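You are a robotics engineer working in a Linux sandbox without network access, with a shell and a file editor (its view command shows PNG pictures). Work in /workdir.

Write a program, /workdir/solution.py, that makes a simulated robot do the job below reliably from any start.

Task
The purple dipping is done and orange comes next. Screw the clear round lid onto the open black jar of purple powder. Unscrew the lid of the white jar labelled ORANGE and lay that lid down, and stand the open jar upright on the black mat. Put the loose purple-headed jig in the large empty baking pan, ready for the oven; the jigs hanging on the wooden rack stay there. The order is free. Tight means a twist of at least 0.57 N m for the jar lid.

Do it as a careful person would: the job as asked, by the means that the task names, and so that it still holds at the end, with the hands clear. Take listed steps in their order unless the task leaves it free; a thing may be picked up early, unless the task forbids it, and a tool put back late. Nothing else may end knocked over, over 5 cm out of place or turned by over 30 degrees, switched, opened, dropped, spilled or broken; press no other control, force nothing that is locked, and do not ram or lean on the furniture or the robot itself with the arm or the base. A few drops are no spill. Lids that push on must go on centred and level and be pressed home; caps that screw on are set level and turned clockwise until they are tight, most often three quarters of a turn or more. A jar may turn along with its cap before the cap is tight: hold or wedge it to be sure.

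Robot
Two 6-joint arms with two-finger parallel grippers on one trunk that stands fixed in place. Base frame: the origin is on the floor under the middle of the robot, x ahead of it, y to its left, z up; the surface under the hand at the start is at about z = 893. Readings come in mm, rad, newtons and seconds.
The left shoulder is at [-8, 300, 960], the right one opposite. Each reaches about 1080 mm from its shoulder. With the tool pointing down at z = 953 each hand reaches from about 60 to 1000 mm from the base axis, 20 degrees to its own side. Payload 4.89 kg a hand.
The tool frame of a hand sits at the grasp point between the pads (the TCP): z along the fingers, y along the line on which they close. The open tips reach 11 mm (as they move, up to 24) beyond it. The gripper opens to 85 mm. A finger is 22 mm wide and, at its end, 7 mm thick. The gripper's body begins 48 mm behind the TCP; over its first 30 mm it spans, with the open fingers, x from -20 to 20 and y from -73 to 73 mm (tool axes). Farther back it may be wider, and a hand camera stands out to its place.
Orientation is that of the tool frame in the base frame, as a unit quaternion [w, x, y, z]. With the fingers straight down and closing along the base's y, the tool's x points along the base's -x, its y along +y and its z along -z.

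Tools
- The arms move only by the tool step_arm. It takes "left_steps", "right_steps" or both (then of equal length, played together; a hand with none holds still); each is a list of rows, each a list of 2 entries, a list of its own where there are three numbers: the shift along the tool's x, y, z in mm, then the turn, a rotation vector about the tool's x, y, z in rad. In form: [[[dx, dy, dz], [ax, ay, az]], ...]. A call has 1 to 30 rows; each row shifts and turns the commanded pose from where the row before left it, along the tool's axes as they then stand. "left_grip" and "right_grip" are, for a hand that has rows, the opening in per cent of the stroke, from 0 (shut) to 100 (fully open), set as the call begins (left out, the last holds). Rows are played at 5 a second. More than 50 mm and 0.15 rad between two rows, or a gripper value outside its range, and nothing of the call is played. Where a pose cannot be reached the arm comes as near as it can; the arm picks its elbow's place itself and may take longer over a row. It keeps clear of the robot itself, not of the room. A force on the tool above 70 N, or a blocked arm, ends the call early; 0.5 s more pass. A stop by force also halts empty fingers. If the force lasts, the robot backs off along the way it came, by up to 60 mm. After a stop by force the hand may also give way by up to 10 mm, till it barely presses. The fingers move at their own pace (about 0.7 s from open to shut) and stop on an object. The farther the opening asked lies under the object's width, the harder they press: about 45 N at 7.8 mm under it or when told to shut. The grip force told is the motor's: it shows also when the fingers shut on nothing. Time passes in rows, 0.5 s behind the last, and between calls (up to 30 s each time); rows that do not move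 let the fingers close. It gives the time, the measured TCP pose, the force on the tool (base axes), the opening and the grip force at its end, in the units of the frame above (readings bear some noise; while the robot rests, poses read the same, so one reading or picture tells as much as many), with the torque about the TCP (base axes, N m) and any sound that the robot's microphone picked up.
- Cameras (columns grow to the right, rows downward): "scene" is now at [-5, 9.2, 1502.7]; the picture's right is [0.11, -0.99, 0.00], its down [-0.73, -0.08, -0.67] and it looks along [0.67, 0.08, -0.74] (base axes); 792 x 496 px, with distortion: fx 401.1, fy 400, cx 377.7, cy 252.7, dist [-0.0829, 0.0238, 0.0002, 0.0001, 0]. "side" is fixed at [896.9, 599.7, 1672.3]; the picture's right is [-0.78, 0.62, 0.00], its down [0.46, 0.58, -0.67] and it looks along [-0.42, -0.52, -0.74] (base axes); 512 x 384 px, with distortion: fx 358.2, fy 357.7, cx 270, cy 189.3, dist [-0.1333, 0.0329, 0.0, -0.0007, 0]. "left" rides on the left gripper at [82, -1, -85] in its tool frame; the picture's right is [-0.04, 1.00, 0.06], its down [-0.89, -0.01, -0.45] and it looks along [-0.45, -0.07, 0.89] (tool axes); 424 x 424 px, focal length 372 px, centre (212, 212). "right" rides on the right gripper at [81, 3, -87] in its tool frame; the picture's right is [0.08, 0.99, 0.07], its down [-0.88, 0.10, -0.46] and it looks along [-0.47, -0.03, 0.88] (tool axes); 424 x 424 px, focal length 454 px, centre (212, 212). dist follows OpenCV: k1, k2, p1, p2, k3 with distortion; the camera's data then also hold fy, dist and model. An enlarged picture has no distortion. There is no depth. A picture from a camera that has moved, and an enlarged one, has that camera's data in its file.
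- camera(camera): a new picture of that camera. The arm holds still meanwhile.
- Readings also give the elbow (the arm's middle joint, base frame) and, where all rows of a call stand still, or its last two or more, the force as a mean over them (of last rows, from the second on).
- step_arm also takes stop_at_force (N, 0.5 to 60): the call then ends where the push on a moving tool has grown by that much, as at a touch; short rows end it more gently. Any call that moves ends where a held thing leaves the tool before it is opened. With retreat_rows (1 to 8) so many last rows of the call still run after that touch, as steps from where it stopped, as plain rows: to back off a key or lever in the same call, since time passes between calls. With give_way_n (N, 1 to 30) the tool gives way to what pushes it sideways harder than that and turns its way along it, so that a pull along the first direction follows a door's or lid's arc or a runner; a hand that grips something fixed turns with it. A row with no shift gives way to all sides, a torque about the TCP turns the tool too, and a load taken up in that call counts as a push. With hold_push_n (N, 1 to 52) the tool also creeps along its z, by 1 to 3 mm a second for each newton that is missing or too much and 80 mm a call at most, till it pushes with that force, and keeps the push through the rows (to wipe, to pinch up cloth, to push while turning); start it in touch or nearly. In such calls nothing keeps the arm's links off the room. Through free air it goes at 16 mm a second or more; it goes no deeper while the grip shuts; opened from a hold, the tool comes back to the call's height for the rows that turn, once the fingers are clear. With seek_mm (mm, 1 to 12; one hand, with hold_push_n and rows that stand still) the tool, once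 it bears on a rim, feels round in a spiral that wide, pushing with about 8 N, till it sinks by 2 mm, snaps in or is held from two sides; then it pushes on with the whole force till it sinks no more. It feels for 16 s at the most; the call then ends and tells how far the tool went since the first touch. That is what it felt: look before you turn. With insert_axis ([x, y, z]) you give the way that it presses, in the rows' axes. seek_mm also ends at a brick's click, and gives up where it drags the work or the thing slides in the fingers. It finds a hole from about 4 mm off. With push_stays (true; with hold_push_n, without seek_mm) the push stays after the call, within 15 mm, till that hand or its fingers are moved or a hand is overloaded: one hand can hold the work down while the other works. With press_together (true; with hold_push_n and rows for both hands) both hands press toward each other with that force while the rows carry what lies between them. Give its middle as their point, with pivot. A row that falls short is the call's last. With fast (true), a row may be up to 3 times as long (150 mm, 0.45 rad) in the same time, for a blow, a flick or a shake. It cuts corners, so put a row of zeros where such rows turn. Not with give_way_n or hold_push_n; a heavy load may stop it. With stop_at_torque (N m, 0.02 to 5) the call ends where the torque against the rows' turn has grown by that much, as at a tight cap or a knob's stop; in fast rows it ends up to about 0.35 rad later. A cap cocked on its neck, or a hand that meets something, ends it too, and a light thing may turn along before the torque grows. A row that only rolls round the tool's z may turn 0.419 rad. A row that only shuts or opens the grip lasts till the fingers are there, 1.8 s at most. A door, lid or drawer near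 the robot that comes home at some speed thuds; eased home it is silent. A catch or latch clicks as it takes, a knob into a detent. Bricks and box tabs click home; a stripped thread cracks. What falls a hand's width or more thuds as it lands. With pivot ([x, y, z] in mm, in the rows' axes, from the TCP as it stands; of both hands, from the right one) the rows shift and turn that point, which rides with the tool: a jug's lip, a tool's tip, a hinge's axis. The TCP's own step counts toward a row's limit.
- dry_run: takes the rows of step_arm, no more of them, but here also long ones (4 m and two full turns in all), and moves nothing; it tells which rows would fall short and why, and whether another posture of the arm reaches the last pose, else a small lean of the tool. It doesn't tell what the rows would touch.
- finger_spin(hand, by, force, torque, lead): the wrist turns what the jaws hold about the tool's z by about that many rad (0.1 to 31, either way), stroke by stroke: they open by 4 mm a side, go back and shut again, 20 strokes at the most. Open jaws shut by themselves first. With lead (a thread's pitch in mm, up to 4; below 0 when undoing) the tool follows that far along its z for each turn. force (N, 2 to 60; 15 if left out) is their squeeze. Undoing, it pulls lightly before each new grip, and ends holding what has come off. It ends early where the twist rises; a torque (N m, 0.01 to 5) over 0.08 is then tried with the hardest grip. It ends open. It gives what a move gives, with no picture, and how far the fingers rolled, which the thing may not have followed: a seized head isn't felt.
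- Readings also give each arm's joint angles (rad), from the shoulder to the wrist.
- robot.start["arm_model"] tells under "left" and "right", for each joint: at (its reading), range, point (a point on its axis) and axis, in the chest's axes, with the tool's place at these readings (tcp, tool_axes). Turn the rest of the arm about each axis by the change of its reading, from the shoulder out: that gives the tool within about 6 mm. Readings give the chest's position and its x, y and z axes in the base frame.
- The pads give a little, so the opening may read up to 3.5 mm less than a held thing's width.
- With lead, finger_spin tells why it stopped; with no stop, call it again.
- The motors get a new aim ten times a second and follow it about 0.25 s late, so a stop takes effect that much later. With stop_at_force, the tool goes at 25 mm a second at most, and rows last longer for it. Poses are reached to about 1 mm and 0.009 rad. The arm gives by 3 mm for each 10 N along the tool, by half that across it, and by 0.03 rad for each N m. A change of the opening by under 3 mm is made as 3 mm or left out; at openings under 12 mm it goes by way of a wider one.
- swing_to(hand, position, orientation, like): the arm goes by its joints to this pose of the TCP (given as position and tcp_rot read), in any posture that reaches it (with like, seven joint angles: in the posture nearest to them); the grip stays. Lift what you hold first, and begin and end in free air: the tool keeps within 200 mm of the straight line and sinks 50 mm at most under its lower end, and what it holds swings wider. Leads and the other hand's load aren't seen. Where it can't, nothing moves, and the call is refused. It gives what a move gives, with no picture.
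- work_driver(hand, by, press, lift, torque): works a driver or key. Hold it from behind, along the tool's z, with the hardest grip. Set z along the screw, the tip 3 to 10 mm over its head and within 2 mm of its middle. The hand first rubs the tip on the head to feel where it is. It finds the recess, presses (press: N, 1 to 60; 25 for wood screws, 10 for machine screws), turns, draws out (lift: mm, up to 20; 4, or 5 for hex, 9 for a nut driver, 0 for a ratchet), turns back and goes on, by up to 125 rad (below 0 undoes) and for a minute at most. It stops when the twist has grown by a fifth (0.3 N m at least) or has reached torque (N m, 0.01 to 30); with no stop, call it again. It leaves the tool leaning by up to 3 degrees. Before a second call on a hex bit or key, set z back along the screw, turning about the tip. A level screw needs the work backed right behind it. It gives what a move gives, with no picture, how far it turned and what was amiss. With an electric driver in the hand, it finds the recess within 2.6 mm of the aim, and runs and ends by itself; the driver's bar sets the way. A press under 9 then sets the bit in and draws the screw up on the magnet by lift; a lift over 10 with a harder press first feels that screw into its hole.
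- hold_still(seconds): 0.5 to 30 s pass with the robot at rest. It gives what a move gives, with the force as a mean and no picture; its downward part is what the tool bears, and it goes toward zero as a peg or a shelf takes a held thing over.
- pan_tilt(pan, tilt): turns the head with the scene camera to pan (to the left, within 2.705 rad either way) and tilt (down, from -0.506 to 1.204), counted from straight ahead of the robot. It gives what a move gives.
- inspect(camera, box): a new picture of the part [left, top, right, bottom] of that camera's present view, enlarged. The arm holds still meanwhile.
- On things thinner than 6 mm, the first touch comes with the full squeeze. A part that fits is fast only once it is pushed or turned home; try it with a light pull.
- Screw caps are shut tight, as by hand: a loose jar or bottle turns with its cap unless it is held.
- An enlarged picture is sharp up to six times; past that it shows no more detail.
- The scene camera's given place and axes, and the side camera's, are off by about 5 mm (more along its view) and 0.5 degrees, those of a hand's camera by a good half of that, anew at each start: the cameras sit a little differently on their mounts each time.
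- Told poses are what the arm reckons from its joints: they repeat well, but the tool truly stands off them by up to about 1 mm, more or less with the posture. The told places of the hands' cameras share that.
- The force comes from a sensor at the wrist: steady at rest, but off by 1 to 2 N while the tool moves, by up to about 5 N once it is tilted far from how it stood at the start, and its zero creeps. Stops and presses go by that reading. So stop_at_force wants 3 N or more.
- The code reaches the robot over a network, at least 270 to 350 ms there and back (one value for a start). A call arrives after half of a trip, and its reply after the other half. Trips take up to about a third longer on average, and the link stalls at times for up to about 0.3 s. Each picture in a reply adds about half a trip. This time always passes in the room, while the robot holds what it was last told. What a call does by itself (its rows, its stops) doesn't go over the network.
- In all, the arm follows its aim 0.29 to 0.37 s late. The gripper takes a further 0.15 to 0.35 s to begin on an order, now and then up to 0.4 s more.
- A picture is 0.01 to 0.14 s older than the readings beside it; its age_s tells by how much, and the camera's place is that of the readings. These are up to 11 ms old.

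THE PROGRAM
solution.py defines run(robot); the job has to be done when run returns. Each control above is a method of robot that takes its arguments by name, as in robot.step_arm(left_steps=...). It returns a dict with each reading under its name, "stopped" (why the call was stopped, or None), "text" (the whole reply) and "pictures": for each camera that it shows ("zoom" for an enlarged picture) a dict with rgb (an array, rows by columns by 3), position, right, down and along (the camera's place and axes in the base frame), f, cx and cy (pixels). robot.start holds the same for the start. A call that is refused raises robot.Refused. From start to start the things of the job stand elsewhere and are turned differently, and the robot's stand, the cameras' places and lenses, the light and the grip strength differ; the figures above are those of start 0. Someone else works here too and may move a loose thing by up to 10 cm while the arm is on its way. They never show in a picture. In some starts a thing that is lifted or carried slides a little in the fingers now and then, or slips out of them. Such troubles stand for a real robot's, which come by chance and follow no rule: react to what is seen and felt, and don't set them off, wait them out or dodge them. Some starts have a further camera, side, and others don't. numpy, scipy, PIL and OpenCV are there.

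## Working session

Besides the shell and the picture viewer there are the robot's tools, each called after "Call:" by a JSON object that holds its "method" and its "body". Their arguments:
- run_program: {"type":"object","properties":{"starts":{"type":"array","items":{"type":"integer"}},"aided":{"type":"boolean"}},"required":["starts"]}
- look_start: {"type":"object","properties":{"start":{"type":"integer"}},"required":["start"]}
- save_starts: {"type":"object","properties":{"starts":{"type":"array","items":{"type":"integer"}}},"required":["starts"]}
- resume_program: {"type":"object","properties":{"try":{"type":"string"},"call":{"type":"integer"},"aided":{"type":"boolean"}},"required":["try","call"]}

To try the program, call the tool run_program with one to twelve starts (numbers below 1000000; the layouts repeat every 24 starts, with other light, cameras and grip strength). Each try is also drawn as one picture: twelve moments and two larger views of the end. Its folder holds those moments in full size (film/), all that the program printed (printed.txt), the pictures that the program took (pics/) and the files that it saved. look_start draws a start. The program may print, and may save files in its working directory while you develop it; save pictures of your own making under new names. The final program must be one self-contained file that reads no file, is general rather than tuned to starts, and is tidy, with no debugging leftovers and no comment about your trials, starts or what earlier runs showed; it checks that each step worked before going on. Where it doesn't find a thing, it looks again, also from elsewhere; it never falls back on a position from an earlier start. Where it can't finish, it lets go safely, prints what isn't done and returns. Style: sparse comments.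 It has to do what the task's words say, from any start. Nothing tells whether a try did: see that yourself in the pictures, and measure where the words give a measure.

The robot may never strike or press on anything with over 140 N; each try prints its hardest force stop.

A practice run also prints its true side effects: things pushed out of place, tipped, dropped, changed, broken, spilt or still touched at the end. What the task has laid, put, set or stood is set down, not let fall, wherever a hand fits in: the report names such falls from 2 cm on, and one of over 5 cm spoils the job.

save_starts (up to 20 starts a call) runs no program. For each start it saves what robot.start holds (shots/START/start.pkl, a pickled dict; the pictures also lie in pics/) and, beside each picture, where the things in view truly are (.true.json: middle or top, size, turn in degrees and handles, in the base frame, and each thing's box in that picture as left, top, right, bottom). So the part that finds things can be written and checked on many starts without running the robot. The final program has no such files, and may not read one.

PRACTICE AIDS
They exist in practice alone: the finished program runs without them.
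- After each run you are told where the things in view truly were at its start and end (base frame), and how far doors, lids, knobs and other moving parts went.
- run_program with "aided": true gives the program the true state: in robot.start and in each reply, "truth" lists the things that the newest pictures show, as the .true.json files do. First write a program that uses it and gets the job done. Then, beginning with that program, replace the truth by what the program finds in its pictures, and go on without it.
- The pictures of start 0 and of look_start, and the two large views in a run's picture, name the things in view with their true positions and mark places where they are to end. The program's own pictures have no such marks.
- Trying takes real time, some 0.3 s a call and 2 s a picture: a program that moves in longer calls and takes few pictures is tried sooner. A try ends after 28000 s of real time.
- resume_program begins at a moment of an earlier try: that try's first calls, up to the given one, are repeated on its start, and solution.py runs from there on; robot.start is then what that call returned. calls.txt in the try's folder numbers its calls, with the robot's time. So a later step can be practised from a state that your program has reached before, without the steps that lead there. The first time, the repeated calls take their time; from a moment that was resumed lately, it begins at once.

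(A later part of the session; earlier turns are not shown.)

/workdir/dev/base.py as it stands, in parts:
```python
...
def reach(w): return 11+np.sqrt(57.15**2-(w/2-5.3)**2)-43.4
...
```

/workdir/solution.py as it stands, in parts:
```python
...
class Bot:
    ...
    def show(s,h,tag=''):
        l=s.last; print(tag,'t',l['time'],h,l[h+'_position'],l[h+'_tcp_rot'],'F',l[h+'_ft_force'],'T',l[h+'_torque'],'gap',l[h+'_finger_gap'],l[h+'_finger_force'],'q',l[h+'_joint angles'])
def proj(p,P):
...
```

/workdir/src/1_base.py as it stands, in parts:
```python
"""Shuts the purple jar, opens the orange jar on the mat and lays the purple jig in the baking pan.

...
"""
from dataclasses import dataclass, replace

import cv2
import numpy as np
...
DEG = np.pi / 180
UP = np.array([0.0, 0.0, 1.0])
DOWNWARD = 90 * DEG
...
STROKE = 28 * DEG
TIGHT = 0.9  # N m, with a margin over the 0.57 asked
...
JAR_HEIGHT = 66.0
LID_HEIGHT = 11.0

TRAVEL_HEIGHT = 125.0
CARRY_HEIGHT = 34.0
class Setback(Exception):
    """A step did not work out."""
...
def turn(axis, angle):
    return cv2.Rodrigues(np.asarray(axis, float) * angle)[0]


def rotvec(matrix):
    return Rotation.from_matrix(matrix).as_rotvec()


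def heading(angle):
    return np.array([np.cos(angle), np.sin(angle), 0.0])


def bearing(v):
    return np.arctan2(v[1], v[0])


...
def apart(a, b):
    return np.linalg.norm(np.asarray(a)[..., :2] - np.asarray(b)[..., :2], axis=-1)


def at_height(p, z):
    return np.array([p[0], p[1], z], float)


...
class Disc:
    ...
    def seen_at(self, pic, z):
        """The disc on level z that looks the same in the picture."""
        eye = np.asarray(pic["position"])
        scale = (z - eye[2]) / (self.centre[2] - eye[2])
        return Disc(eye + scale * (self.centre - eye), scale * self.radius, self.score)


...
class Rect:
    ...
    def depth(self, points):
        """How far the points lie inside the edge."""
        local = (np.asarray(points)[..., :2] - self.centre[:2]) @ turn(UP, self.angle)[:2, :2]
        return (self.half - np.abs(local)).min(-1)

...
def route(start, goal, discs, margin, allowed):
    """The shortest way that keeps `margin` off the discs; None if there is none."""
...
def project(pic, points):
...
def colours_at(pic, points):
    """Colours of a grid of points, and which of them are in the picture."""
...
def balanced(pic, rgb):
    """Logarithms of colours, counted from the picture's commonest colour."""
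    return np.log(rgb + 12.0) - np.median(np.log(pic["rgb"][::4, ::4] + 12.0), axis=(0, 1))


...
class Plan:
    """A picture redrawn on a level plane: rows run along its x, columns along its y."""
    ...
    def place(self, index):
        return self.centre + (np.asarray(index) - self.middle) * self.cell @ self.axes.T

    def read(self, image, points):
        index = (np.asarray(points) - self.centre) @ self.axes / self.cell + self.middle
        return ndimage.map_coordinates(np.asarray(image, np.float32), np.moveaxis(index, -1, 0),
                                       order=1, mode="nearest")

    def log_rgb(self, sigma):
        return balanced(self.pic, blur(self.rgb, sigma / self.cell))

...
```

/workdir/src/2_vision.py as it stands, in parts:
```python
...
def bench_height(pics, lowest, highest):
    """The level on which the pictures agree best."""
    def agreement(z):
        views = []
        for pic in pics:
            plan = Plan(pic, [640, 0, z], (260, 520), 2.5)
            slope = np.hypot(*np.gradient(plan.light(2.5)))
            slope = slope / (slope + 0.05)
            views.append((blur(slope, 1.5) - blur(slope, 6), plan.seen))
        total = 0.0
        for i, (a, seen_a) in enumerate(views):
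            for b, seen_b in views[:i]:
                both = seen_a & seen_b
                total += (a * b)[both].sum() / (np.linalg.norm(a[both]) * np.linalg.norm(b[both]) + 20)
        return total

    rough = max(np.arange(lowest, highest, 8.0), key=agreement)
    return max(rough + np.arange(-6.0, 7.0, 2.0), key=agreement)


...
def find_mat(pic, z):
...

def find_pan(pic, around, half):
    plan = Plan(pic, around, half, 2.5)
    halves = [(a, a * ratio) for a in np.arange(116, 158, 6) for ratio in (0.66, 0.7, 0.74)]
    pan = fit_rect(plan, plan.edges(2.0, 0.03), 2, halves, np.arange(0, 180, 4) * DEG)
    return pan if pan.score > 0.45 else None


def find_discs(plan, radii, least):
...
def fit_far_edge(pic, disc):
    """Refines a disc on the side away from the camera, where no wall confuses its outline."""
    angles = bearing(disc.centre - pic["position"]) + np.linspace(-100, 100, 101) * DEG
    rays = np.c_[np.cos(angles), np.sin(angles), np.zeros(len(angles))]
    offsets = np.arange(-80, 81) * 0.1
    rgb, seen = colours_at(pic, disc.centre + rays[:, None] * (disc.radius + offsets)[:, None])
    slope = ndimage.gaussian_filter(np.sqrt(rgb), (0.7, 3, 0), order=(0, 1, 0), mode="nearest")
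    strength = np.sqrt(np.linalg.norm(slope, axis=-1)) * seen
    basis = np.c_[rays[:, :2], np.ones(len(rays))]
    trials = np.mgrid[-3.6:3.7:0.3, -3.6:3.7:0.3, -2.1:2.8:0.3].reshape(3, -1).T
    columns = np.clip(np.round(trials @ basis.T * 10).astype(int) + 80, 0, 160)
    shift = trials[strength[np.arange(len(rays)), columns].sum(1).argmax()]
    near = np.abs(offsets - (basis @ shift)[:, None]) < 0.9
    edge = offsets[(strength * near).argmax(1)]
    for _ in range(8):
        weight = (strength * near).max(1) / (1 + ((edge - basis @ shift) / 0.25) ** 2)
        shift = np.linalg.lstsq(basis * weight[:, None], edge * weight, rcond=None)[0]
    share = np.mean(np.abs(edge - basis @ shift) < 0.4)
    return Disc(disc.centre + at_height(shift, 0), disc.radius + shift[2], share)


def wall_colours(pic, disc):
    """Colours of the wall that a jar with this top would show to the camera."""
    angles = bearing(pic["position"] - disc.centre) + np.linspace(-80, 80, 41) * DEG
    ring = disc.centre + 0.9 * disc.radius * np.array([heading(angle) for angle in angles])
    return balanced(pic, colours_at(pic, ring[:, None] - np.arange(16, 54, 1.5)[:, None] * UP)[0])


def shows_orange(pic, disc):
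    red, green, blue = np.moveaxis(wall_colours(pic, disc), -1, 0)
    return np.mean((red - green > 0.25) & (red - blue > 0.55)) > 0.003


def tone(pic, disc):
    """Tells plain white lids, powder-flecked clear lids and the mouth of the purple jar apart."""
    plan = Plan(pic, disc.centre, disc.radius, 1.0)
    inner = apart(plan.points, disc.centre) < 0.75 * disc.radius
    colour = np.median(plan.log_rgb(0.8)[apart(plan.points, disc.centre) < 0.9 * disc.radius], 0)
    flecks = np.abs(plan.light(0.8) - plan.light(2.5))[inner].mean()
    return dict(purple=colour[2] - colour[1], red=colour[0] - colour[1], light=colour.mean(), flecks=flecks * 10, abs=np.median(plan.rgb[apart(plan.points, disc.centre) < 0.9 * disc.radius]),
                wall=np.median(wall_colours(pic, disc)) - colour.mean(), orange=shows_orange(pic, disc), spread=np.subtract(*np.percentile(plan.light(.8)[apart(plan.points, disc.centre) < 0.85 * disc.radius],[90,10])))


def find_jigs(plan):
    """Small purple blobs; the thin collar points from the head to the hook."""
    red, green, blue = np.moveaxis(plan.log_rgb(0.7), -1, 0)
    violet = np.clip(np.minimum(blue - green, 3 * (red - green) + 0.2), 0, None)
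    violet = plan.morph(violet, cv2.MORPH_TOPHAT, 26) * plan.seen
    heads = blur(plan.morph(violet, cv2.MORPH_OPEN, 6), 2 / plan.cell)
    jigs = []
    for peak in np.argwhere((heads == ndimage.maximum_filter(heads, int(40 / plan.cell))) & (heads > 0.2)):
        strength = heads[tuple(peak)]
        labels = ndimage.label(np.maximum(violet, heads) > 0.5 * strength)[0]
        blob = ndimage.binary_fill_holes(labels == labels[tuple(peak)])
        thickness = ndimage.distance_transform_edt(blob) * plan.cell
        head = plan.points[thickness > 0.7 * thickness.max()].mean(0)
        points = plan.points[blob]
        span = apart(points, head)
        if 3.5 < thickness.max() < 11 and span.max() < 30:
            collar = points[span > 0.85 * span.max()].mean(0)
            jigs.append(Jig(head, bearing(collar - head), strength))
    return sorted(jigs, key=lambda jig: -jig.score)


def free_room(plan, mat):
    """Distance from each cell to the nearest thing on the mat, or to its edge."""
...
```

```bash
cd /workdir && python3 - <<'E'
s=open('src/2_vision.py').read()
a=s.index('def wall_colours'); b=s.index('def find_jigs')
s=s[:a]+'''def wall_colours(pic, disc):
    """Colours of the wall that a jar with this top would show to the camera."""
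    angles = bearing(pic["position"] - disc.centre) + np.linspace(-80, 80, 41) * DEG
    ring = disc.centre + 0.9 * disc.radius * np.array([heading(angle) for angle in angles])
    return balanced(pic, colours_at(pic, ring[:, None] - np.arange(16, 54, 1.5)[:, None] * UP)[0])


def shows_orange(pic, disc):
    red, green, blue = np.moveaxis(wall_colours(pic, disc), -1, 0)
    return np.mean((red - green > 0.25) & (red - blue > 0.55)) > 0.003


def face_colours(pic, disc):
    plan = Plan(pic, disc.centre, disc.radius, 1.0)
    return plan.log_rgb(0.8)[apart(plan.points, disc.centre) < 0.85 * disc.radius]


def is_lid(pic, disc):
    dim, bright = np.percentile(face_colours(pic, disc).mean(-1), [10, 90])
    return disc.radius > 25.5 and dim > 0.1 and bright - dim < 0.22


def is_purple_mouth(pic, disc):
    colours = face_colours(pic, disc)
    red, green, blue = np.median(colours, 0)
    dim, bright = np.percentile(colours.mean(-1), [10, 90])
    return (blue - green > 0.08 and red - green > -0.25 and bright - dim > 0.18
            and np.median(wall_colours(pic, disc)) < green - 0.15)


def find_tops(plan, test):
    return [disc for disc in find_discs(plan, np.arange(22, 39, 0.8), 0.68) if test(plan.pic, disc)]


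'''+s[b:]
open('src/2_vision.py','w').write(s)
E
cat > src/3_arm.py <<'E'
# Arms

STILL = [[0.0, 0.0, 0.0], [0.0, 0.0, 0.0]]


def tool(azimuth, dip):
    """Tool axes with the fingers `dip` below level; pointing down, the camera stands out to `azimuth`."""
    z = np.cos(dip) * heading(azimuth) - np.sin(dip) * UP
    y = heading(azimuth - 90 * DEG)
    return np.stack([np.cross(y, z), y, z], 1)


def tip_reach(opening):
    """How far the fingertips stand beyond the TCP."""
    return np.sqrt(57.15 ** 2 - (opening / 2 - 5.3) ** 2) - 32.4


def hand_balls(position, azimuth, dip, opening):
    """Centres and radii of balls that cover the hand."""
    finger = ((opening / 2 + 2, 5, 12), (opening / 2 + 10, -25, 16), (opening / 4 + 32, -60, 21))
    balls = np.array([(0, side * y, z, r) for y, z, r in finger for side in (-1, 1)]
                     + [(0, 0, -70, 25), (-40, 0, -102, 20), (0, 0, -125, 40), (0, 0, -180, 42), (0, 0, -242, 60)])
    return position + balls[:, :3] @ tool(azimuth, dip).T, balls[:, 3]


def gap_to_jars(centres, radii, jars):
    gaps = [np.hypot(np.maximum(apart(centres, jar.centre) - jar.radius, 0),
                     np.maximum(centres[:, 2] - jar.centre[2], 0)) - radii for jar in jars]
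    return np.min(gaps, initial=100.0)


class Arm:
    def __init__(self, robot, readings, side):
        self.robot, self.readings, self.side = robot, readings, side
        self.outward = 1 if side == "left" else -1
        self.camera_error = np.zeros(3)
        model = readings["arm_model"][side]
        chest, origin = np.array(readings["chest axes"]), np.array(readings["chest position"])
        self.rest, self.limits = np.array(model["at"]), np.array(model["range"]).T
        self.pivots, self.axes = np.array(model["point"]) @ chest + origin, np.array(model["axis"]) @ chest
        self.rest_pose = np.array(model["tcp"]) @ chest + origin, (np.array(model["tool_axes"]) @ chest).T

    def reading(self, name):
        return np.array(self.readings[f"{self.side}_{name}"], float)

    @property
    def position(self):
        return self.reading("position")

    @property
    def frame(self):
        return Rotation.from_quat(np.roll(self.reading("tcp_rot"), -1)).as_matrix()

    @property
    def azimuth(self):
        return (bearing(self.frame[:, 1]) + 90 * DEG) % (360 * DEG)

    @property
    def dip(self):
        return np.arctan2(-self.frame[2, 2], self.frame[2, 0])

    @property
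    def opening(self):
        return float(self.reading("finger_gap"))

    @property
    def tips(self):
        return self.position[2] - tip_reach(self.opening)

    @property
    def holding(self):
        return self.opening > 2.5 and self.reading("finger_force") > 8

    def forward(self, joints):
        rot, shift, pivots, axes = np.eye(3), np.zeros(3), [], []
        for pivot, axis, angle in zip(self.pivots, self.axes, joints - self.rest):
            pivots.append(rot @ pivot + shift)
            axes.append(rot @ axis)
            step = turn(axis, angle)
            shift, rot = shift + rot @ (pivot - step @ pivot), rot @ step
        return rot @ self.rest_pose[0] + shift, rot @ self.rest_pose[1], np.array(pivots), np.array(axes)

    def wrists_for(self, position, azimuth, dip):
        """Where the wrist joints lie in that pose; None if it is out of reach."""
        joints, frame = self.rest, tool(azimuth, dip)
        for _ in range(40):
            tcp, rot, pivots, axes = self.forward(joints)
            error = np.r_[(position - tcp) / 300, rotvec(frame @ rot.T)]
            if np.abs(error).max() < 2e-3:
                return pivots[4:6]
            jacobian = np.c_[np.cross(axes, tcp - pivots) / 300, axes].T * (self.limits[1] > self.limits[0])
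            step = jacobian.T @ np.linalg.solve(jacobian @ jacobian.T + 1e-3 * np.eye(6), error)
            joints = np.clip(joints + step * min(1, 0.3 / np.abs(step).max()), *self.limits)
        return None

    def reaches(self, point):
        farther = point + 6 * heading(bearing(point - self.pivots[0])) + 50 * UP
        return self.wrists_for(farther, 180 * DEG, DOWNWARD) is not None

    def play(self, rows, opening=None, **options):
        """Plays rows and tells why they were stopped, if they were."""
        if opening is not None:
            options[self.side + "_grip"] = float(np.clip(opening / 0.85, 0, 100))
        for first in range(0, len(rows), 30):
            self.readings.update(self.robot.step_arm(**{self.side + "_steps": rows[first:first + 30]}, **options))
            if self.readings["stopped"]:
                break
        return self.readings["stopped"]

    def rows(self, poses, stride=45.0, swing=0.14):
        """Rows through the poses, each given as (position, azimuth, dip)."""
        rows, last, frame = [], np.r_[self.position, self.azimuth, self.dip], self.frame
        for pose in poses:
            change = np.r_[pose] - last
            count = int(max(np.linalg.norm(change[:3]) / stride, np.linalg.norm(change[3:]) / swing)) + 1
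            for _ in range(count):
                last = last + change / count
                after = tool(*last[3:])
                rows.append([(change[:3] / count @ frame).tolist(), rotvec(frame.T @ after).tolist()])
                frame = after
        return rows

    def follow(self, poses, opening=None, stride=45.0, slack=6.0, **options):
        stopped = self.play(self.rows(poses, stride), opening, **options)
        if stopped or np.linalg.norm(self.position - poses[-1][0]) > slack:
            raise Setback(stopped or f"the {self.side} hand fell short")

    def at_level(self, z):
        return at_height(self.position, z), self.azimuth, DOWNWARD

    def grip(self, opening):
        stopped = self.play([STILL], opening)
        if stopped:
            raise Setback(stopped)

    def take(self, least, most):
        self.grip(0)
        if not (self.holding and least < self.opening < most):
            raise Setback(f"the {self.side} hand closed to {self.opening:.0f} mm")

    def touch(self, point, above, below):
        """Lowers the TCP toward `point`, gently from `above` it to `below` it, until the tool bears on something."""
        for height, stride in ((above, 5.0), (-below, 1.5)):
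            goal = point + height * UP
            if goal[2] < self.position[2]:
                stopped = self.play(self.rows([(goal, self.azimuth, DOWNWARD)], stride), stop_at_force=4.5)
                if stopped and "force" not in stopped:
                    raise Setback(stopped)
                if stopped:
                    return True
        return False

    def picture(self):
        pic = self.robot.camera(camera=self.side)["pictures"][self.side]
        return dict(pic, position=pic["position"] - self.frame @ self.camera_error)


E
cat > src/4_job.py <<'E'
# The workplace

class Bench:
    """What is known of the workplace, and how the hands find their way about it."""

    def __init__(self, robot):
        self.robot, self.readings = robot, dict(robot.start)
        self.left, self.right = (Arm(robot, self.readings, side) for side in ("left", "right"))
        self.z = self.overview = self.mat = self.mat_plan = self.room = None
        self.jars = {}
        self.doubts = []
        self.head_errors = []

    def survey(self):
        """Finds the mat and feels how high it lies."""
        hands = min(self.left.position[2], self.right.position[2])
        pics = [self.robot.camera(camera=name)["pictures"][name] for name in ("scene", "left", "right")]
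        self.z = bench_height(pics, hands - 480, hands - 90)
        self.park(straight_back=True)
        for pan in (0.03, 0.35, -0.3):
            self.robot.pan_tilt(pan=pan, tilt=float(np.arctan2(pics[0]["position"][2] - self.z, 620)))
            self.overview = self.robot.camera(camera="scene")["pictures"]["scene"]
            self.mat = find_mat(self.overview, self.z)
            if self.mat:
                break
        else:
            raise Setback("the mat is not in sight")
        pic = self.map_mat()
        room = self.room
        for jar in find_tops(Plan(pic, self.mat.centre + JAR_HEIGHT * UP, self.mat.half + 60, 1.3), is_purple_mouth):
            room = np.minimum(room, apart(self.mat_plan.points, jar.centre) - 100)
        bare = self.mat_plan.place(np.unravel_index(room.argmax(), room.shape))
        # The line of sight meets the bare spot however high the mat truly lies.
        rise = (pic["position"] - bare) / (pic["position"] - bare)[2]
        arm = self.right if self.right.reaches(bare - 60 * rise) else self.left
        bare = bare + tip_reach(0) * UP
        arm.follow([(at_height(bare + 60 * rise, bare[2] + 140), 180 * DEG, DOWNWARD)], 0)
        arm.follow([(bare + 60 * rise, 180 * DEG, DOWNWARD)], stride=5.0, stop_at_force=4.5)
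        if not arm.play(arm.rows([(bare - 60 * rise, 180 * DEG, DOWNWARD)], 3.0), stop_at_force=4.5):
            raise Setback("the mat was not felt")
        self.z = arm.tips
        self.park()
        self.mat = find_mat(pic, self.z)
        if not self.mat:
            raise Setback("the mat does not lie where it was felt")

    def park(self, arms=None, straight_back=False):
        for arm in arms or (self.left, self.right):
            berth = np.array([330, 25 + 455 * arm.outward, self.z + 280])
            if apart(arm.position, berth) > 5:
                rise = at_height(arm.position, max(arm.position[2], self.z + TRAVEL_HEIGHT))
                way = [rise, np.r_[berth[0], rise[1:]]] if straight_back else [rise]
                arm.follow([(p, arm.azimuth, arm.dip) for p in way] + [(berth, 180 * DEG, DOWNWARD)], 85)

    def travel(self, arm, position, azimuth, opening=None):
        """Takes an empty hand somewhere, over the jars."""
        poses = [(position, azimuth, DOWNWARD)]
        for point, angle in ((position, azimuth), (arm.position, arm.azimuth)):
            if point[2] < self.z + TRAVEL_HEIGHT - 2:
                poses.insert(0, (at_height(point, self.z + TRAVEL_HEIGHT), angle, DOWNWARD))
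        arm.follow(poses, opening, slack=15.0)

    def zoom(self, centre, half):
        corners = centre + np.array([(a, b, c) for a in (-1, 1) for b in (-1, 1) for c in (0, 1)]) * (*half, 80)
        uv = np.clip(project(self.overview, corners), 0, self.overview["rgb"].shape[1::-1])
        box = [int(edge) for edge in (*uv.min(0), *uv.max(0))]
        pic = self.robot.inspect(camera="scene", box=box)["pictures"]["zoom"]
        error = np.median(self.head_errors, 0) if self.head_errors else np.zeros(3)
        return dict(pic, position=pic["position"] - error, head_error=error)

    def note_head_error(self, pic, guess, true):
        """Learns how the head camera is off from a thing that it saw and a hand has measured."""
        if "head_error" in pic:
            error = pic["head_error"] + guess.seen_at(pic, true.centre[2]).centre - true.centre
            if np.linalg.norm(error) < 30:
                self.head_errors.append(error)

    def map_mat(self):
        pic = self.zoom(self.mat.centre, self.mat.half + 40)
        if self.head_errors:
            self.mat = find_mat(pic, self.z) or self.mat
        self.mat_plan = Plan(pic, self.mat.centre, self.mat.half + 5, 1.0, self.mat.angle)
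        self.room = free_room(self.mat_plan, self.mat)
        return pic

    def views(self, side):
        """Pictures of the bench with their middles: the head's, nearest to `side` first, then the hands'."""
        self.park()
        sides = sorted((0, -1, 1), key=lambda s: abs(s - side))
        for s in sides:
            middle = self.mat.point(-30 * abs(s), s * (self.mat.half[1] + 130) + 40 * abs(s))
            yield self.zoom(middle, (230, 290)), middle
        for s in sides:
            arm = self.left if s > 0 else self.right
            middle = self.mat.point(0, s * (self.mat.half[1] + 90) + 90 * abs(s))
            for back in (300, 170):
                self.travel(arm, middle + [-back, 0, 280], 180 * DEG, 85)
                yield arm.picture(), middle
            self.park()

    def locate(self, name, side, finder, sure=lambda pic, thing: True):
        """The first good find and its picture; doubtful finds count only if there is no other."""
        doubtful = []
        for pic, middle in self.views(side):
            for thing in finder(pic, middle):
                failures = sum(apart(thing.centre, place) < 20 for place in self.doubts)
                if not failures and sure(pic, thing):
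                    self.park()
                    return thing, pic
                doubtful.append((failures + 2 * (not sure(pic, thing)), thing, pic))
        if not doubtful:
            raise Setback(f"the {name} is not in sight")
        return min(doubtful, key=lambda find: find[0])[1:]

    def locate_top(self, name, side, height, test, **options):
        def finder(pic, middle):
            tops = find_tops(Plan(pic, middle + height * UP, (290, 360), 1.3), test)
            return [top for top in tops if self.mat.depth(top.centre) > -220]
        return self.locate(name, side, finder, **options)

    def sight(self, arm, guess, azimuth, test, opening=85):
        """Looks at a round top from straight above it."""
        self.travel(arm, at_height(guess.centre, max(guess.centre[2] + 70, self.z + TRAVEL_HEIGHT)), azimuth, opening)
        pic = arm.picture()
        for top in find_tops(Plan(pic, guess.centre, 90, 0.7), test):
            if apart(top.centre, guess.centre) < 45:
                return fit_far_edge(pic, top), pic
        self.doubts.append(guess.centre)
        raise Setback("a thing is not where it was seen")

    def measure(self, arm, guess, test, level_known=False):
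        """Looks from opposite sides, which cancels the errors of the camera and of the level."""
        for _ in range(3):
            azimuths = sorted((135 * DEG, 315 * DEG) if arm is self.right else (45 * DEG, 225 * DEG),
                              key=lambda azimuth: abs(azimuth - arm.azimuth))
            first, second = (self.sight(arm, guess, azimuth, test)[0] for azimuth in azimuths)
            top = Disc((first.centre + second.centre) / 2, (first.radius + second.radius) / 2)
            if apart(top.centre, guess.centre) < 7 and apart(first.centre, second.centre) < 22:
                if level_known:
                    arm.camera_error += (second.centre - top.centre) @ arm.frame
                return top
            guess = top
        raise Setback("two views of a thing do not agree")

    def feel(self, arm, top, opening):
        """Finds the height of a jar's top with the fingertips."""
        point = top.centre + tip_reach(opening) * UP
        arm.follow([(point + 22 * UP, arm.azimuth, DOWNWARD)], opening)
        if not arm.touch(point, 14, 14):
            raise Setback("no jar was felt")
        top = replace(top, centre=at_height(top.centre, arm.tips))
        arm.follow([arm.at_level(arm.position[2] + 8)])
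        return top

    def other_jars(self, place):
        return [jar for jar in self.jars.values() if apart(jar.centre, place) > 25]

    def grasp_azimuth(self, arm, point, opening):
        """The turn of the hand that best keeps its fingers off the things around `point`."""
        def merit(azimuth):
            centres, radii = hand_balls(point + tip_reach(opening) * UP, azimuth, DOWNWARD, opening)
            room = np.where(self.mat.depth(centres[:2]) > 15, self.mat_plan.read(self.room, centres[:2]), 15)
            return (min(gap_to_jars(centres, radii, self.other_jars(point)), 20) + min(room.min(), 15)
                    - 2 * abs(azimuth - (180 - 80 * arm.outward) * DEG))
        return max(np.arange(80, 281, 10) * DEG, key=merit)

    def hold_pose(self, jar, azimuth, back=0.0):
        centre = at_height(jar.centre, max((self.z + jar.centre[2]) / 2 - 3, self.z + 29))
        return centre - 8 * heading(azimuth) - back * tool(azimuth, HOLD_DIP)[:, 2], azimuth, HOLD_DIP

    def plan_hold(self, arm, jar):
        """The clearest way for that arm to hold a jar from the side, as (clearance, azimuth)."""
        def clearance(azimuth):
            wrists = arm.wrists_for(*self.hold_pose(jar, azimuth))
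            if wrists is None:
                return -100.0
            behind = (wrists - self.mat.point(self.mat.half[0], 0)) @ heading(self.mat.angle)
            gaps = [gap_to_jars(*hand_balls(*self.hold_pose(jar, azimuth, back), 85), self.other_jars(jar.centre))
                    for back in (0, 35, 70)]
            return min(*gaps, wrists[:, 2].min() - self.z - 100, -20 - behind.max(), 30)

        square = (180 + 90 * arm.outward) * DEG
        options = [(clearance(azimuth), azimuth) for azimuth in square + np.arange(-42, 43, 6) * DEG]
        return max(options, key=lambda option: option[0] - 3 * abs(option[1] - square))

    def free_spots(self, radius, from_jars):
        """Places on the mat with that much room around them, roomiest first, each with its spare room."""
        points, spare = self.mat_plan.points[::4, ::4], self.room[::4, ::4] - radius
        for jar in self.jars.values():
            spare = np.minimum(spare, apart(points, jar.centre) - from_jars)
        while spare.max() > 0:
            best = np.unravel_index(spare.argmax(), spare.shape)
            yield points[best], spare[best]
            spare = np.where(apart(points, points[best]) < 20, 0, spare)

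    def carry(self, arm, goal, azimuth, margin=62):
        """Carries a held thing low, around the jars, to above where the TCP is to be at `goal`."""
        def over_bench(point):
            return abs((point - self.mat.centre) @ heading(self.mat.angle)) < self.mat.half[0]

        way, z = route(arm.position, goal, self.jars.values(), margin, over_bench), goal[2] + CARRY_HEIGHT
        if way is None:
            way, z = [arm.position, goal], goal[2] + TRAVEL_HEIGHT - 20
        azimuths = np.linspace(arm.azimuth, azimuth, len(way))
        arm.follow([(at_height(p, z), angle, DOWNWARD) for p, angle in zip(way, azimuths)], stride=30.0)

    def set_down(self, arm, goal, leeway=8.0):
        if not arm.touch(goal, 10, 15) or arm.position[2] > goal[2] + leeway:
            raise Setback("the thing did not come to rest on the bench")
        arm.grip(arm.opening + 14)

    def hold(self, arm, jar):
        clearance, azimuth = self.plan_hold(arm, jar)
        if clearance < -8:
            raise Setback("there is no room to hold the jar")
        ready = self.hold_pose(jar, azimuth, 70)
        arm.follow([(at_height(ready[0] - 60 * heading(azimuth), self.z + TRAVEL_HEIGHT + 10), azimuth, HOLD_DIP),
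                    (ready[0] + 60 * UP, azimuth, HOLD_DIP), ready], 85)
        arm.follow([self.hold_pose(jar, azimuth)], stride=5.0, stop_at_force=8)
        arm.take(1.5 * jar.radius, 2.2 * jar.radius)
        return azimuth

    def let_go(self, arm):
        """Frees a hand, setting down what it carries, and takes it away."""
        if arm.dip < 60 * DEG:
            arm.grip(85)
            arm.follow([(arm.position - 70 * arm.frame[:, 2], arm.azimuth, arm.dip)], stride=15.0)
        elif arm.holding:
            arm.follow([arm.at_level(arm.position[2] + 2)])
            arm.touch(at_height(arm.position, self.z), 100, 0)
            arm.grip(arm.opening + 14)
        self.park([arm])

    def clear_hands(self):
        for arm in sorted((self.left, self.right), key=lambda arm: -arm.dip):
            self.let_go(arm)


E
```

```text
(no output)
```

```bash
cd /workdir && cat > src/5_steps.py <<'E'
# The job

def grip_point(top, depth):
    """Where the TCP goes for the fingertips to hold a lid down to `depth` under its top."""
    return top.centre + (tip_reach(2 * top.radius) - depth) * UP


class Job(Bench):
    def __init__(self, robot):
        super().__init__(robot)
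        self.purple_rim = self.orange_stand = self.lid_place = None
        self.orange_opened = False

    def sharing(self, *places):
        """The arm that works from above at these places, and the one that holds."""
        for turner, holder in ((self.right, self.left), (self.left, self.right)):
            if all(turner.reaches(place) for place in places):
                return turner, holder
        return self.right, self.left

    def pick_up(self, arm, place, azimuth, opening, widths, on_bench=True):
        """Grips a flat thing that lies at `place`; returns how high the TCP is over its underside."""
        floor = place[2]
        arm.follow([(place + 48 * UP, azimuth, DOWNWARD)], opening)
        point = place + tip_reach(opening) * UP
        if on_bench:
            if not arm.touch(point, 7, 10):
                raise Setback("the bench was not felt")
            if not 0 < arm.tips - floor < 4:
                floor = arm.tips
        height = max(arm.tips, floor) if on_bench else floor
        arm.follow([(at_height(place, height + tip_reach(np.mean(widths)) + 1), azimuth, DOWNWARD)], stride=5.0)
        arm.take(*widths)
        return arm.position[2] - floor

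    def pick_lid(self, arm, lid, on_bench=True):
        place, opening = lid.centre - LID_HEIGHT * UP, 2 * lid.radius + 14
        azimuth = self.grasp_azimuth(arm, place, opening)
        if apart(self.sight(arm, lid, azimuth, is_lid)[0].centre, lid.centre) > 6:
            raise Setback("the lid has moved")
        return self.pick_up(arm, place, azimuth, opening, (1.8 * lid.radius, 2.2 * lid.radius), on_bench)

    def lay_lid(self, arm, place, hang):
        goal = at_height(place, self.z + hang)
        self.carry(arm, goal, self.grasp_azimuth(arm, at_height(place, self.z), arm.opening + 14))
        self.set_down(arm, goal)

    def leave_jar(self, arm, jar, toward):
        """Takes a lid sideways off a jar, so that it can be lowered."""
        z = max(arm.position[2], jar.centre[2] + 32)
        aside = jar.centre + min(apart(jar.centre, toward), 100) * heading(bearing(toward - jar.centre))
        if any(apart(aside, other.centre) < 100 for other in self.other_jars(jar.centre)):
            aside = toward
        arm.follow([arm.at_level(z), (at_height(aside, z), arm.azimuth, DOWNWARD)], stride=20.0)

    def regrip(self, arm, point, azimuth, width):
        arm.grip(width + 12)
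        arm.follow([(point, azimuth, DOWNWARD)])
        arm.take(width - 6, width + 6)

    # Purple jar

    def shut_purple_jar(self):
        self.map_mat()
        guess, pic = self.locate_top("clear lid", 0, LID_HEIGHT, is_lid, sure=lambda pic, lid: lid.score > 0.88
                                     and not shows_orange(pic, lid.seen_at(pic, self.z + JAR_HEIGHT)))
        rim = self.purple_rim
        raised = rim and guess.seen_at(pic, rim.centre[2] + LID_HEIGHT)
        if rim and apart(raised.centre, rim.centre) < 25:
            turner, holder = self.sharing(rim.centre)
            lid = self.feel(turner, self.measure(turner, raised, is_lid), 0)
            width = 2 * lid.radius
            if lid.centre[2] - rim.centre[2] > LID_HEIGHT - 3:
                hang = self.pick_lid(turner, lid, on_bench=False)
                width = self.seat_lid(turner, rim, hang)
            else:
                rim = replace(rim, centre=at_height(lid.centre, rim.centre[2]))
        else:
            mouth, mouth_pic = self.locate_top("purple jar", 0, JAR_HEIGHT, is_purple_mouth)
            turner, holder = self.sharing(mouth.centre, guess.centre)
            rim = self.measure(turner, mouth, is_purple_mouth)
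            rim = self.purple_rim = self.feel(turner, rim, 2 * rim.radius - 9)
            self.jars["purple"] = Disc(rim.centre + 6 * UP, rim.radius + 4)
            self.note_head_error(mouth_pic, mouth, rim)
            lid = self.measure(turner, guess, is_lid, level_known=True)
            self.note_head_error(pic, guess, lid)
            self.lid_place = lid.centre
            width = self.seat_lid(turner, rim, self.pick_lid(turner, lid))
        self.screw_on(turner, holder, rim, width)
        self.lid_place = None

    def seat_lid(self, arm, rim, hang):
        """Sets the held lid over the jar's neck, or else lays it back; returns its width."""
        width, on_rim = arm.opening, rim.centre + hang * UP
        arm.follow([arm.at_level(on_rim[2] + 14), (on_rim + 14 * UP, arm.azimuth, DOWNWARD)], stride=20.0)
        touched = arm.touch(on_rim, 14, 14)
        if touched and -3 < arm.position[2] - on_rim[2] < 5:
            arm.play([STILL] * 3, hold_push_n=8, seek_mm=6)
        if not (touched and arm.holding and arm.position[2] < on_rim[2] - 3):
            if arm.holding:
                self.leave_jar(arm, rim, self.lid_place)
                self.lay_lid(arm, self.lid_place, hang)
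            raise Setback("the lid did not go over the neck")
        rim.centre[:2] = arm.position[:2]
        return width

    def screw_on(self, turner, holder, rim, width):
        point = rim.centre + (tip_reach(width) - 4) * UP
        turner.grip(width + 12)
        turner.follow([(point, self.plan_hold(holder, rim)[1], DOWNWARD)])
        middle = self.hold(holder, rim)
        turned = 0.0
        while turned < 3 * np.pi:
            self.regrip(turner, point, middle + STROKE, width)
            stopped = turner.play([[[0, 0, 1.2], [0, 0, 0]]] + [[[0, 0, 0.02], [0, 0, STROKE / 12]]] * 24,
                                  stop_at_torque=0.2)
            turned += middle + STROKE - turner.azimuth
            if stopped and self.tighten(turner, point, middle, width):
                return
        raise Setback("the lid does not get tight")

    def tighten(self, arm, point, middle, width):
        """Inches the lid on, and lets go while the twist is still on it so that it is not turned back."""
        self.regrip(arm, point, middle + STROKE / 2, width)
        slack = arm.reading("torque")[2]
        for _ in range(20):
            if arm.play([[[0, 0, 0], [0, 0, 1.2 * DEG]], STILL, STILL]):
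                return False
            twist = arm.reading("torque")[2] - slack
            if twist >= TIGHT:
                arm.grip(width + 12)
                print(f"The purple jar is shut with {twist:.2f} N m.")
                return True
        return False

    # Orange jar

    def open_orange_jar(self):
        if self.orange_opened:
            return self.fetch_white_lid()
        last = self.jars.pop("orange", None)
        self.map_mat()
        guess, pic = self.locate_top(
            "orange jar", 0 if last else -1, JAR_HEIGHT, self.is_white_jar,
            sure=lambda pic, top: shows_orange(pic, top))
        turner, holder = self.sharing(guess.centre)
        top = self.approach_jar(turner, guess, 180 * DEG)
        self.note_head_error(pic, guess, top)
        if self.orange_stand is None or apart(top.centre, self.orange_stand) > 10:
            top = self.move_orange_jar(turner, holder, top)
        self.jars["orange"] = top
        hang = self.unscrew(turner, holder, top)
        self.orange_opened = True
        self.let_go(holder)
        self.leave_jar(turner, top, self.lid_place)
        self.lay_lid(turner, self.lid_place, hang)

    def is_white_jar(self, pic, top):
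        return top.score > 0.8 and is_lid(pic, top) and len(self.other_jars(top.centre)) == len(self.jars)

    def approach_jar(self, arm, guess, azimuth):
        top = self.feel(arm, self.sight(arm, guess, azimuth, is_lid)[0], 30)
        return self.sight(arm, top, azimuth, is_lid)[0]

    def move_orange_jar(self, turner, holder, top):
        """Stands the jar, still shut, on a free part of the mat where the other hand can hold it."""
        def merit(option):
            spot, spare = option
            if not turner.reaches(spot + JAR_HEIGHT * UP):
                return -1000
            clearance = self.plan_hold(holder, replace(top, centre=at_height(spot, top.centre[2])))[0]
            return min(spare, 14) + min(clearance, 20) - 0.01 * apart(spot, self.mat.centre)

        options = list(islice(self.free_spots(top.radius + 3, 110), 30))
        if not options:
            raise Setback("there is no room on the mat")
        stand = self.orange_stand = max(options, key=merit)[0]
        if self.lid_place is None:
            self.lid_place = top.centre
        point = grip_point(top, LID_HEIGHT + 4)
        azimuth = self.grasp_azimuth(turner, top.centre, 85) if self.mat.depth(top.centre) > 0 else turner.azimuth
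        turner.follow([(point + 28 * UP, azimuth, DOWNWARD)], 85)
        turner.follow([(point, azimuth, DOWNWARD)], stride=5.0, stop_at_force=6)
        turner.take(1.8 * top.radius, 2.2 * top.radius)
        goal = at_height(stand, point[2])
        self.carry(turner, goal, azimuth)
        self.set_down(turner, goal, leeway=14.0)
        top = replace(top, centre=at_height(stand, top.centre[2]))
        return self.approach_jar(turner, top, self.plan_hold(holder, top)[1])

    def unscrew(self, turner, holder, top):
        """Ends with the lid lifted off; returns how high the TCP is over its underside."""
        point, width = grip_point(top, LID_HEIGHT - 2), 2 * top.radius
        turner.follow([(point + 22 * UP, self.plan_hold(holder, top)[1], DOWNWARD)], width + 14)
        turner.follow([(point, turner.azimuth, DOWNWARD)], stride=5.0, stop_at_force=6)
        middle = self.hold(holder, top)
        for stroke in range(14):
            self.regrip(turner, point + min(0.45 * stroke, 2) * UP, middle - STROKE, width)
            turner.follow([(turner.position + 0.45 * UP, middle + STROKE, DOWNWARD)])
            slack = turner.reading("ft_force")[2]
            turner.play([[[0, 0, -3], [0, 0, 0]], STILL, STILL])
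            if abs(turner.reading("ft_force")[2] - slack) < 2.5:
                if not turner.play([[[0, 0, -2], [0, 0, 0]]] * 8, stop_at_force=5):
                    return tip_reach(width) + 2
            turner.follow([turner.at_level(point[2] + min(0.45 * stroke + 0.45, 2))], stride=5.0)
        raise Setback("the lid does not come off")

    def fetch_white_lid(self):
        def is_loose(pic, lid):
            return lid.score > 0.85 and is_lid(pic, lid) and all(
                apart(lid.seen_at(pic, jar.centre[2]).centre, jar.centre) > 25 for jar in self.jars.values())

        self.map_mat()
        guess = self.locate_top("white lid", 0, LID_HEIGHT, is_loose)[0]
        arm = self.sharing(guess.centre, self.lid_place)[0]
        self.lay_lid(arm, self.lid_place, self.pick_lid(arm, self.sight(arm, guess, 180 * DEG, is_lid)[0]))

    # Jig

    def put_jig_in_pan(self):
        for _ in range(4):
            pan = self.locate("baking pan", 1, lambda pic, middle: find_pans(pic, middle + 12 * UP, (280, 340)))[0]

            def finder(pic, middle):
                return [jig for jig in find_jigs(Plan(pic, middle + 4 * UP, (290, 360), 1.0))
                        if self.mat.depth(jig.centre) > -150 or pan.depth(jig.centre) > -40]

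            side = 0 if self.jig_place is None else round((self.jig_place - self.mat.centre)[1] / 500)
            jig = self.locate("purple jig", side, finder)[0]
            if pan.depth(np.array([jig.centre, jig.centre + JIG_LENGTH * heading(jig.hook)])).min() > 22:
                return
            self.move_jig(jig, pan)
        raise Setback("the jig does not get into the pan")

    def move_jig(self, jig, pan):
        """Takes the jig to the pan, or else to where the other hand can take it on."""
        self.map_mat()
        arm, other = sorted((self.left, self.right), key=lambda arm: (
            not arm.reaches(jig.centre + 75 * UP), not arm.reaches(pan.centre), apart(arm.pivots[0], jig.centre)))
        goal = pan.centre
        if not arm.reaches(goal):
            goal = next((spot for spot, _ in self.free_spots(18, 80)
                         if arm.reaches(spot + 75 * UP) and other.reaches(spot + 75 * UP)), None)
            if goal is None:
                raise Setback("there is no place that both hands reach")
        for height in (TRAVEL_HEIGHT, 70):
            azimuth = (jig.hook - 90 * DEG) % (180 * DEG) + 90 * DEG
            if height == TRAVEL_HEIGHT:
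                self.travel(arm, at_height(jig.centre, self.z + height), azimuth, 60)
            else:
                arm.follow([(at_height(jig.centre, self.z + height), azimuth, DOWNWARD)], 36, stride=5.0, stop_at_force=6)
            seen = find_jigs(Plan(arm.picture(), jig.centre, 70, 0.5))
            if not seen:
                self.doubts.append(jig.centre)
                raise Setback("the jig is not where it was seen")
            jig = seen[0]
        hang = self.pick_up(arm, at_height(jig.centre, self.z), azimuth, 32, (5, 24))
        self.jig_place = at_height(goal - 0.4 * JIG_LENGTH * heading(jig.hook), self.z + hang)
        self.carry(arm, self.jig_place, azimuth)
        self.set_down(arm, self.jig_place)
        self.park()


def run(robot):
    job = Job(robot)

    def attempt(step, tries):
        for _ in range(tries):
            try:
                step()
                done = True
            except (Setback, robot.Refused) as trouble:
                print(f"Setback in {step.__name__}: {trouble}")
                done = False
            try:
                job.clear_hands()
            except (Setback, robot.Refused) as trouble:
                print(f"The hands are not clear: {trouble}")
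            if done:
                return True
        return False

    ready = attempt(job.survey, 3)
    for step, what in ((job.shut_purple_jar, "screwing the clear lid onto the purple jar"),
                       (job.open_orange_jar, "opening the orange jar on the mat"),
                       (job.put_jig_in_pan, "putting the jig in the baking pan")):
        if not (ready and attempt(step, 5)):
            print(f"Not done: {what}.")
E
python3 - <<'E'
import re
s=open('/workdir/src/1_base.py').read()
s=s.replace('from dataclasses import dataclass, replace\n','from dataclasses import dataclass, replace\nfrom itertools import islice\n').replace('LID_HEIGHT = 11.0\n','LID_HEIGHT = 11.0\nJIG_LENGTH = 55.0\n')
open('/workdir/src/1_base.py','w').write(s)
s=open('/workdir/src/2_vision.py').read()
s=s.replace('def find_pan(','def find_pans(').replace('return pan if pan.score > 0.45 else None','return [pan] if pan.score > 0.5 else []')
open('/workdir/src/2_vision.py','w').write(s)
s=open('/workdir/src/5_steps.py').read()
s=s.replace('self.orange_stand = self.lid_place = None','self.orange_stand = self.lid_place = self.jig_place = None')
open('/workdir/src/5_steps.py','w').write(s)
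E
cat > dev/trace.py <<'E'


# ---- dev tracing
import sys as _sys, pickle as _pickle
np.set_printoptions(precision=1, suppress=True, linewidth=200)
def _who():
    f=_sys._getframe(2); n=[]
    while f and f.f_code.co_name not in('attempt','run'):
        if f.f_code.co_name not in('follow','_w','_play'): n.append(f.f_code.co_name)
        f=f.f_back
    return '<'.join(n[:3])
_op=Arm.play
def _play(self,rows,opening=None,**o):
    r=_op(self,rows,opening,**o)
    print('  %6.1f %s %-38s'%(self.readings['time'],self.side[0],_who()),self.position,'az %.0f'%(self.azimuth/DEG),'gap %.1f/%.0f'%(self.opening,self.reading('finger_force')),'F',self.reading('ft_force'),'Tz %.2f'%self.reading('torque')[2],'STOP' if r else '')
    for l in self.readings['text'].split('\n'):
        if l and not l.startswith(('left_','right_','time','chest','head','left joints','right joints','hardest','stops so')) and 'as much as was asked' not in l: print('   >>',l)
    return r
Arm.play=_play
def _short(v):
    if isinstance(v,dict): return 'pic'
    if isinstance(v,(tuple,list)): return ' '.join(_short(x) for x in v)
    if isinstance(v,Disc): return 'Disc%s r%.1f s%.2f'%(v.centre,v.radius,v.score)
    if isinstance(v,Jig): return 'Jig%s %.0f s%.2f'%(v.centre,v.hook/DEG,v.score)
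    if isinstance(v,Rect): return 'Rect%s %s %.0f s%.2f'%(v.centre,2*v.half,v.angle/DEG,v.score)
    if isinstance(v,float): return '%.2f'%v
    return str(v)
def _wrap(c,n):
    o=getattr(c,n)
    def _w(self,*a,**k):
        r=o(self,*a,**k)
        if n!='plan_hold' or 'hold' in _who().split('<'): print('*',n,a[0] if a and isinstance(a[0],str) else '',_short(r),_short((self.z,self.mat)) if n=='survey' else '')
        return r
    _w.__name__=n; setattr(c,n,_w)
for _n in ('survey','locate','sight','measure','feel','plan_hold','pick_up'): _wrap(Job,_n)
class _Spy:
    def __init__(s,r): s.r=r; s.pics=[]
    def __getattr__(s,n):
        f=getattr(s.r,n)
        if n not in('camera','inspect'): return f
        def g(**k):
            r=f(**k)
            for name,p in r['pictures'].items(): s.pics.append((name,_who(),{k:v for k,v in p.items()}))
            return r
        return g
_run=run
def run(robot):
    s=_Spy(robot)
    try: _run(s)
    finally: _pickle.dump(s.pics,open('pics.pkl','wb'))
E
cat > build.sh <<'E'
#!/bin/bash
cd /workdir; cat src/[0-9]*.py > solution.py
[ "$1" = dev ] && cat dev/trace.py >> solution.py
python3 -c "import solution"
E
chmod +x build.sh; ./build.sh dev; python3 -m pyflakes solution.py 2>&1 | head
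```

```text
python3.13: No module named pyflakes
```

Call:
{"method": "run_program", "body": {"starts": [0]}}

```text
start 0: the program ran to its end; ended at 441 s after 193 calls; force stops 0; side effects: none; picture: runs/010_start0/film.png
truly, at the start (base frame, mm): powder paint jar middle [523.0, -172.0, 930.0], turned 94.0 degrees; powder paint jar middle [591.0, -389.0, 928.0], turned -175.0 degrees; black bench mat top [616.0, -109.0, 895.0], turned 178.0 degrees; freshly painted jig middle [704.0, -356.0, 898.0], turned 179.0 degrees; baking pan middle [562.0, 284.0, 901.0], turned 6.0 degrees; jar lid middle [591.0, -389.0, 960.0], turned -175.0 degrees; jar lid middle [505.0, -41.0, 901.0], turned 178.0 degrees; tweezers leg middle [518.0, -316.0, 900.0], turned to -0.0 degrees (shut 0.0, open 4.0); long tweezers middle [529.0, -310.0, 900.0], turned -11.0 degrees; spare masking pin middle [547.0, -278.0, 897.0], turned -99.0 degrees; spare masking pin middle [538.0, -237.0, 897.0], turned -96.0 degrees; spare masking pin middle [520.0, -125.0, 897.0], turned -75.0 degrees; ball jig middle [610.0, -80.0, 899.0], turned -138.0 degrees; ball jig middle [644.0, -78.0, 899.0], turned -176.0 degrees; bench mat middle [616.0, -110.0, 894.0], turned 178.0 degrees; foam-lined jig box lid middle [708.0, -60.0, 918.0], turned to -0.0 degrees (shut 0.0, open 150.0)
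truly, at the end (base frame, mm): powder paint jar middle [522.0, -172.0, 930.0], turned 93.0 degrees; powder paint jar middle [591.0, -389.0, 928.0], turned -175.0 degrees; black bench mat top [616.0, -109.0, 895.0], turned 178.0 degrees; freshly painted jig middle [560.0, 289.0, 901.0], turned 177.0 degrees; baking pan middle [562.0, 284.0, 901.0], turned 6.0 degrees; jar lid middle [591.0, -389.0, 960.0], turned -175.0 degrees; tweezers leg middle [518.0, -316.0, 900.0], turned to -0.0 degrees (shut 0.0, open 4.0); long tweezers middle [529.0, -310.0, 900.0], turned -11.0 degrees; jar lid middle [522.0, -172.0, 963.0], turned -93.0 degrees; spare masking pin middle [547.0, -278.0, 897.0], turned -99.0 degrees; spare masking pin middle [538.0, -237.0, 897.0], turned -96.0 degrees; forceps handle middle [607.0, 553.0, 895.0], turned to -0.0 degrees (shut 0.0, open 30.0); locking forceps middle [618.0, 579.0, 895.0], turned 122.0 degrees; fan switch middle [447.0, 639.0, 801.0], turned to -0.0 degrees (shut 0.0, open 50.0); jig with eyes middle [642.0, -710.0, 1239.0], turned 149.0 degrees
truly, parts that move: tweezers leg turns from 0 (shut) to 4 (open) degrees: -0 at the start, -0 to -0 on the way, -0 at the end; foam-lined jig box lid turns from 0 (shut) to 150 (open) degrees: -0 at the start, -0 to -0 on the way, -0 at the end; flat parts box lid turns from 0 (shut) to 150 (open) degrees: -0 at the start, -0 to -0 on the way, -0 at the end; forceps handle turns from 0 (shut) to 30 (open) degrees: -0 at the start, -0 to -0 on the way, -0 at the end; fan switch turns from 0 (shut) to 50 (open) degrees: -0 at the start, -0 to -0 on the way, -0 at the end; left oven door turns from 0 (shut) to 105 (open) degrees: 0 at the start, 0 to 0 on the way, 0 at the end
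5.2/0 F [-0.1  0.2  0.5] Tz 0.00 
   373.6 l travel<views<locate                    [ 328.7  304.2 1175.6] az 180 gap 85.2/0 F [-0.6  0.4 -0.4] Tz 0.00 
   377.1 l travel<views<locate                    [ 459.3  303.4 1174. ] az 180 gap 85.2/0 F [-0.1  0.4  0.3] Tz 0.01 
   381.1 l park<views<locate                      [ 331.5  480.7 1174.8] az 180 gap 85.2/0 F [-0.3  0.  -0.4] Tz 0.01 
* locate orange jar Disc[ 597.7 -399.5  960.6] r34.0 s0.99 pic 
   384.4 r travel<sight<approach_jar              [ 597.4 -400.2 1029.4] az 180 gap 85.2/0 F [-1.2 -0.3 -0.1] Tz 0.02 
Setback in open_orange_jar: a thing is not where it was seen
   387.8 r park<let_go<clear_hands                [ 330.5 -430.5 1176.9] az 180 gap 85.2/0 F [ 0.  -0.4 -0.1] Tz 0.02 
Not done: opening the orange jar on the mat.
* locate baking pan Rect[555.4 286.  906.6] [282.2 202.8] 6 s0.84 pic 
* locate purple jig Jig[ 722.1 -381.4  898.6] 143 s0.48 pic 
   402.7 r travel<move_jig<put_jig_in_pan         [ 720.7 -381.4 1016.7] az 143 gap 60.1/0 F [-1.2  0.3  0.2] Tz 0.03 
   407.5 r move_jig<put_jig_in_pan                [ 716.8 -374.1  965.2] az 139 gap 36.0/0 F [-0.5  0.   0.6] Tz 0.03 
   409.8 r pick_up<move_jig<put_jig_in_pan        [ 715.9 -374.6  943.4] az 138 gap 32.0/0 F [ 0.  -0.2  0.8] Tz 0.03 
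   411.5 r touch<pick_up<move_jig                 [ 715.5 -374.   924.4] az 138 gap 32.0/0 F [-0.4  0.7  0.7] Tz 0.03 
   414.3 r touch<pick_up<move_jig                 [ 715.5 -374.3  915.8] az 138 gap 32.0/0 F [-0.6  1.1  1.4] Tz 0.02 STOP
   415.4 r pick_up<move_jig<put_jig_in_pan        [ 715.4 -374.4  917.9] az 139 gap 32.0/0 F [-0.4  0.3  0.7] Tz 0.04 
   417.1 r grip<take<pick_up                      [ 715.4 -374.4  918. ] az 139 gap 17.2/45 F [-0.4  0.4  0.9] Tz 0.04 
* pick_up  25.94 
   423.1 r carry<move_jig<put_jig_in_pan          [571.2 271.8 951.5] az 139 gap 17.2/45 F [-0.4 -0.3  0.6] Tz 0.00 
   425.1 r touch<set_down<move_jig                [572.3 271.2 930.6] az 139 gap 17.2/45 F [-0.8  0.1  0.9] Tz 0.01 
   427.9 r touch<set_down<move_jig                [572.3 271.  921.9] az 139 gap 17.2/44 F [-0.1  0.9  1.2] Tz 0.03 STOP
   429.5 r grip<set_down<move_jig                 [572.4 271.  921.9] az 139 gap 31.6/0 F [0.1 0.8 0.4] Tz 0.02 
   434.6 r park<move_jig<put_jig_in_pan           [ 326.6 -428.4 1174.3] az 180 gap 85.2/0 F [0.  0.4 1. ] Tz 0.02 
* locate baking pan Rect[555.4 286.  906.6] [282.2 202.8] 6 s0.84 pic 
* locate purple jig Jig[575.  282.6 898.6] 146 s0.49 pic
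```

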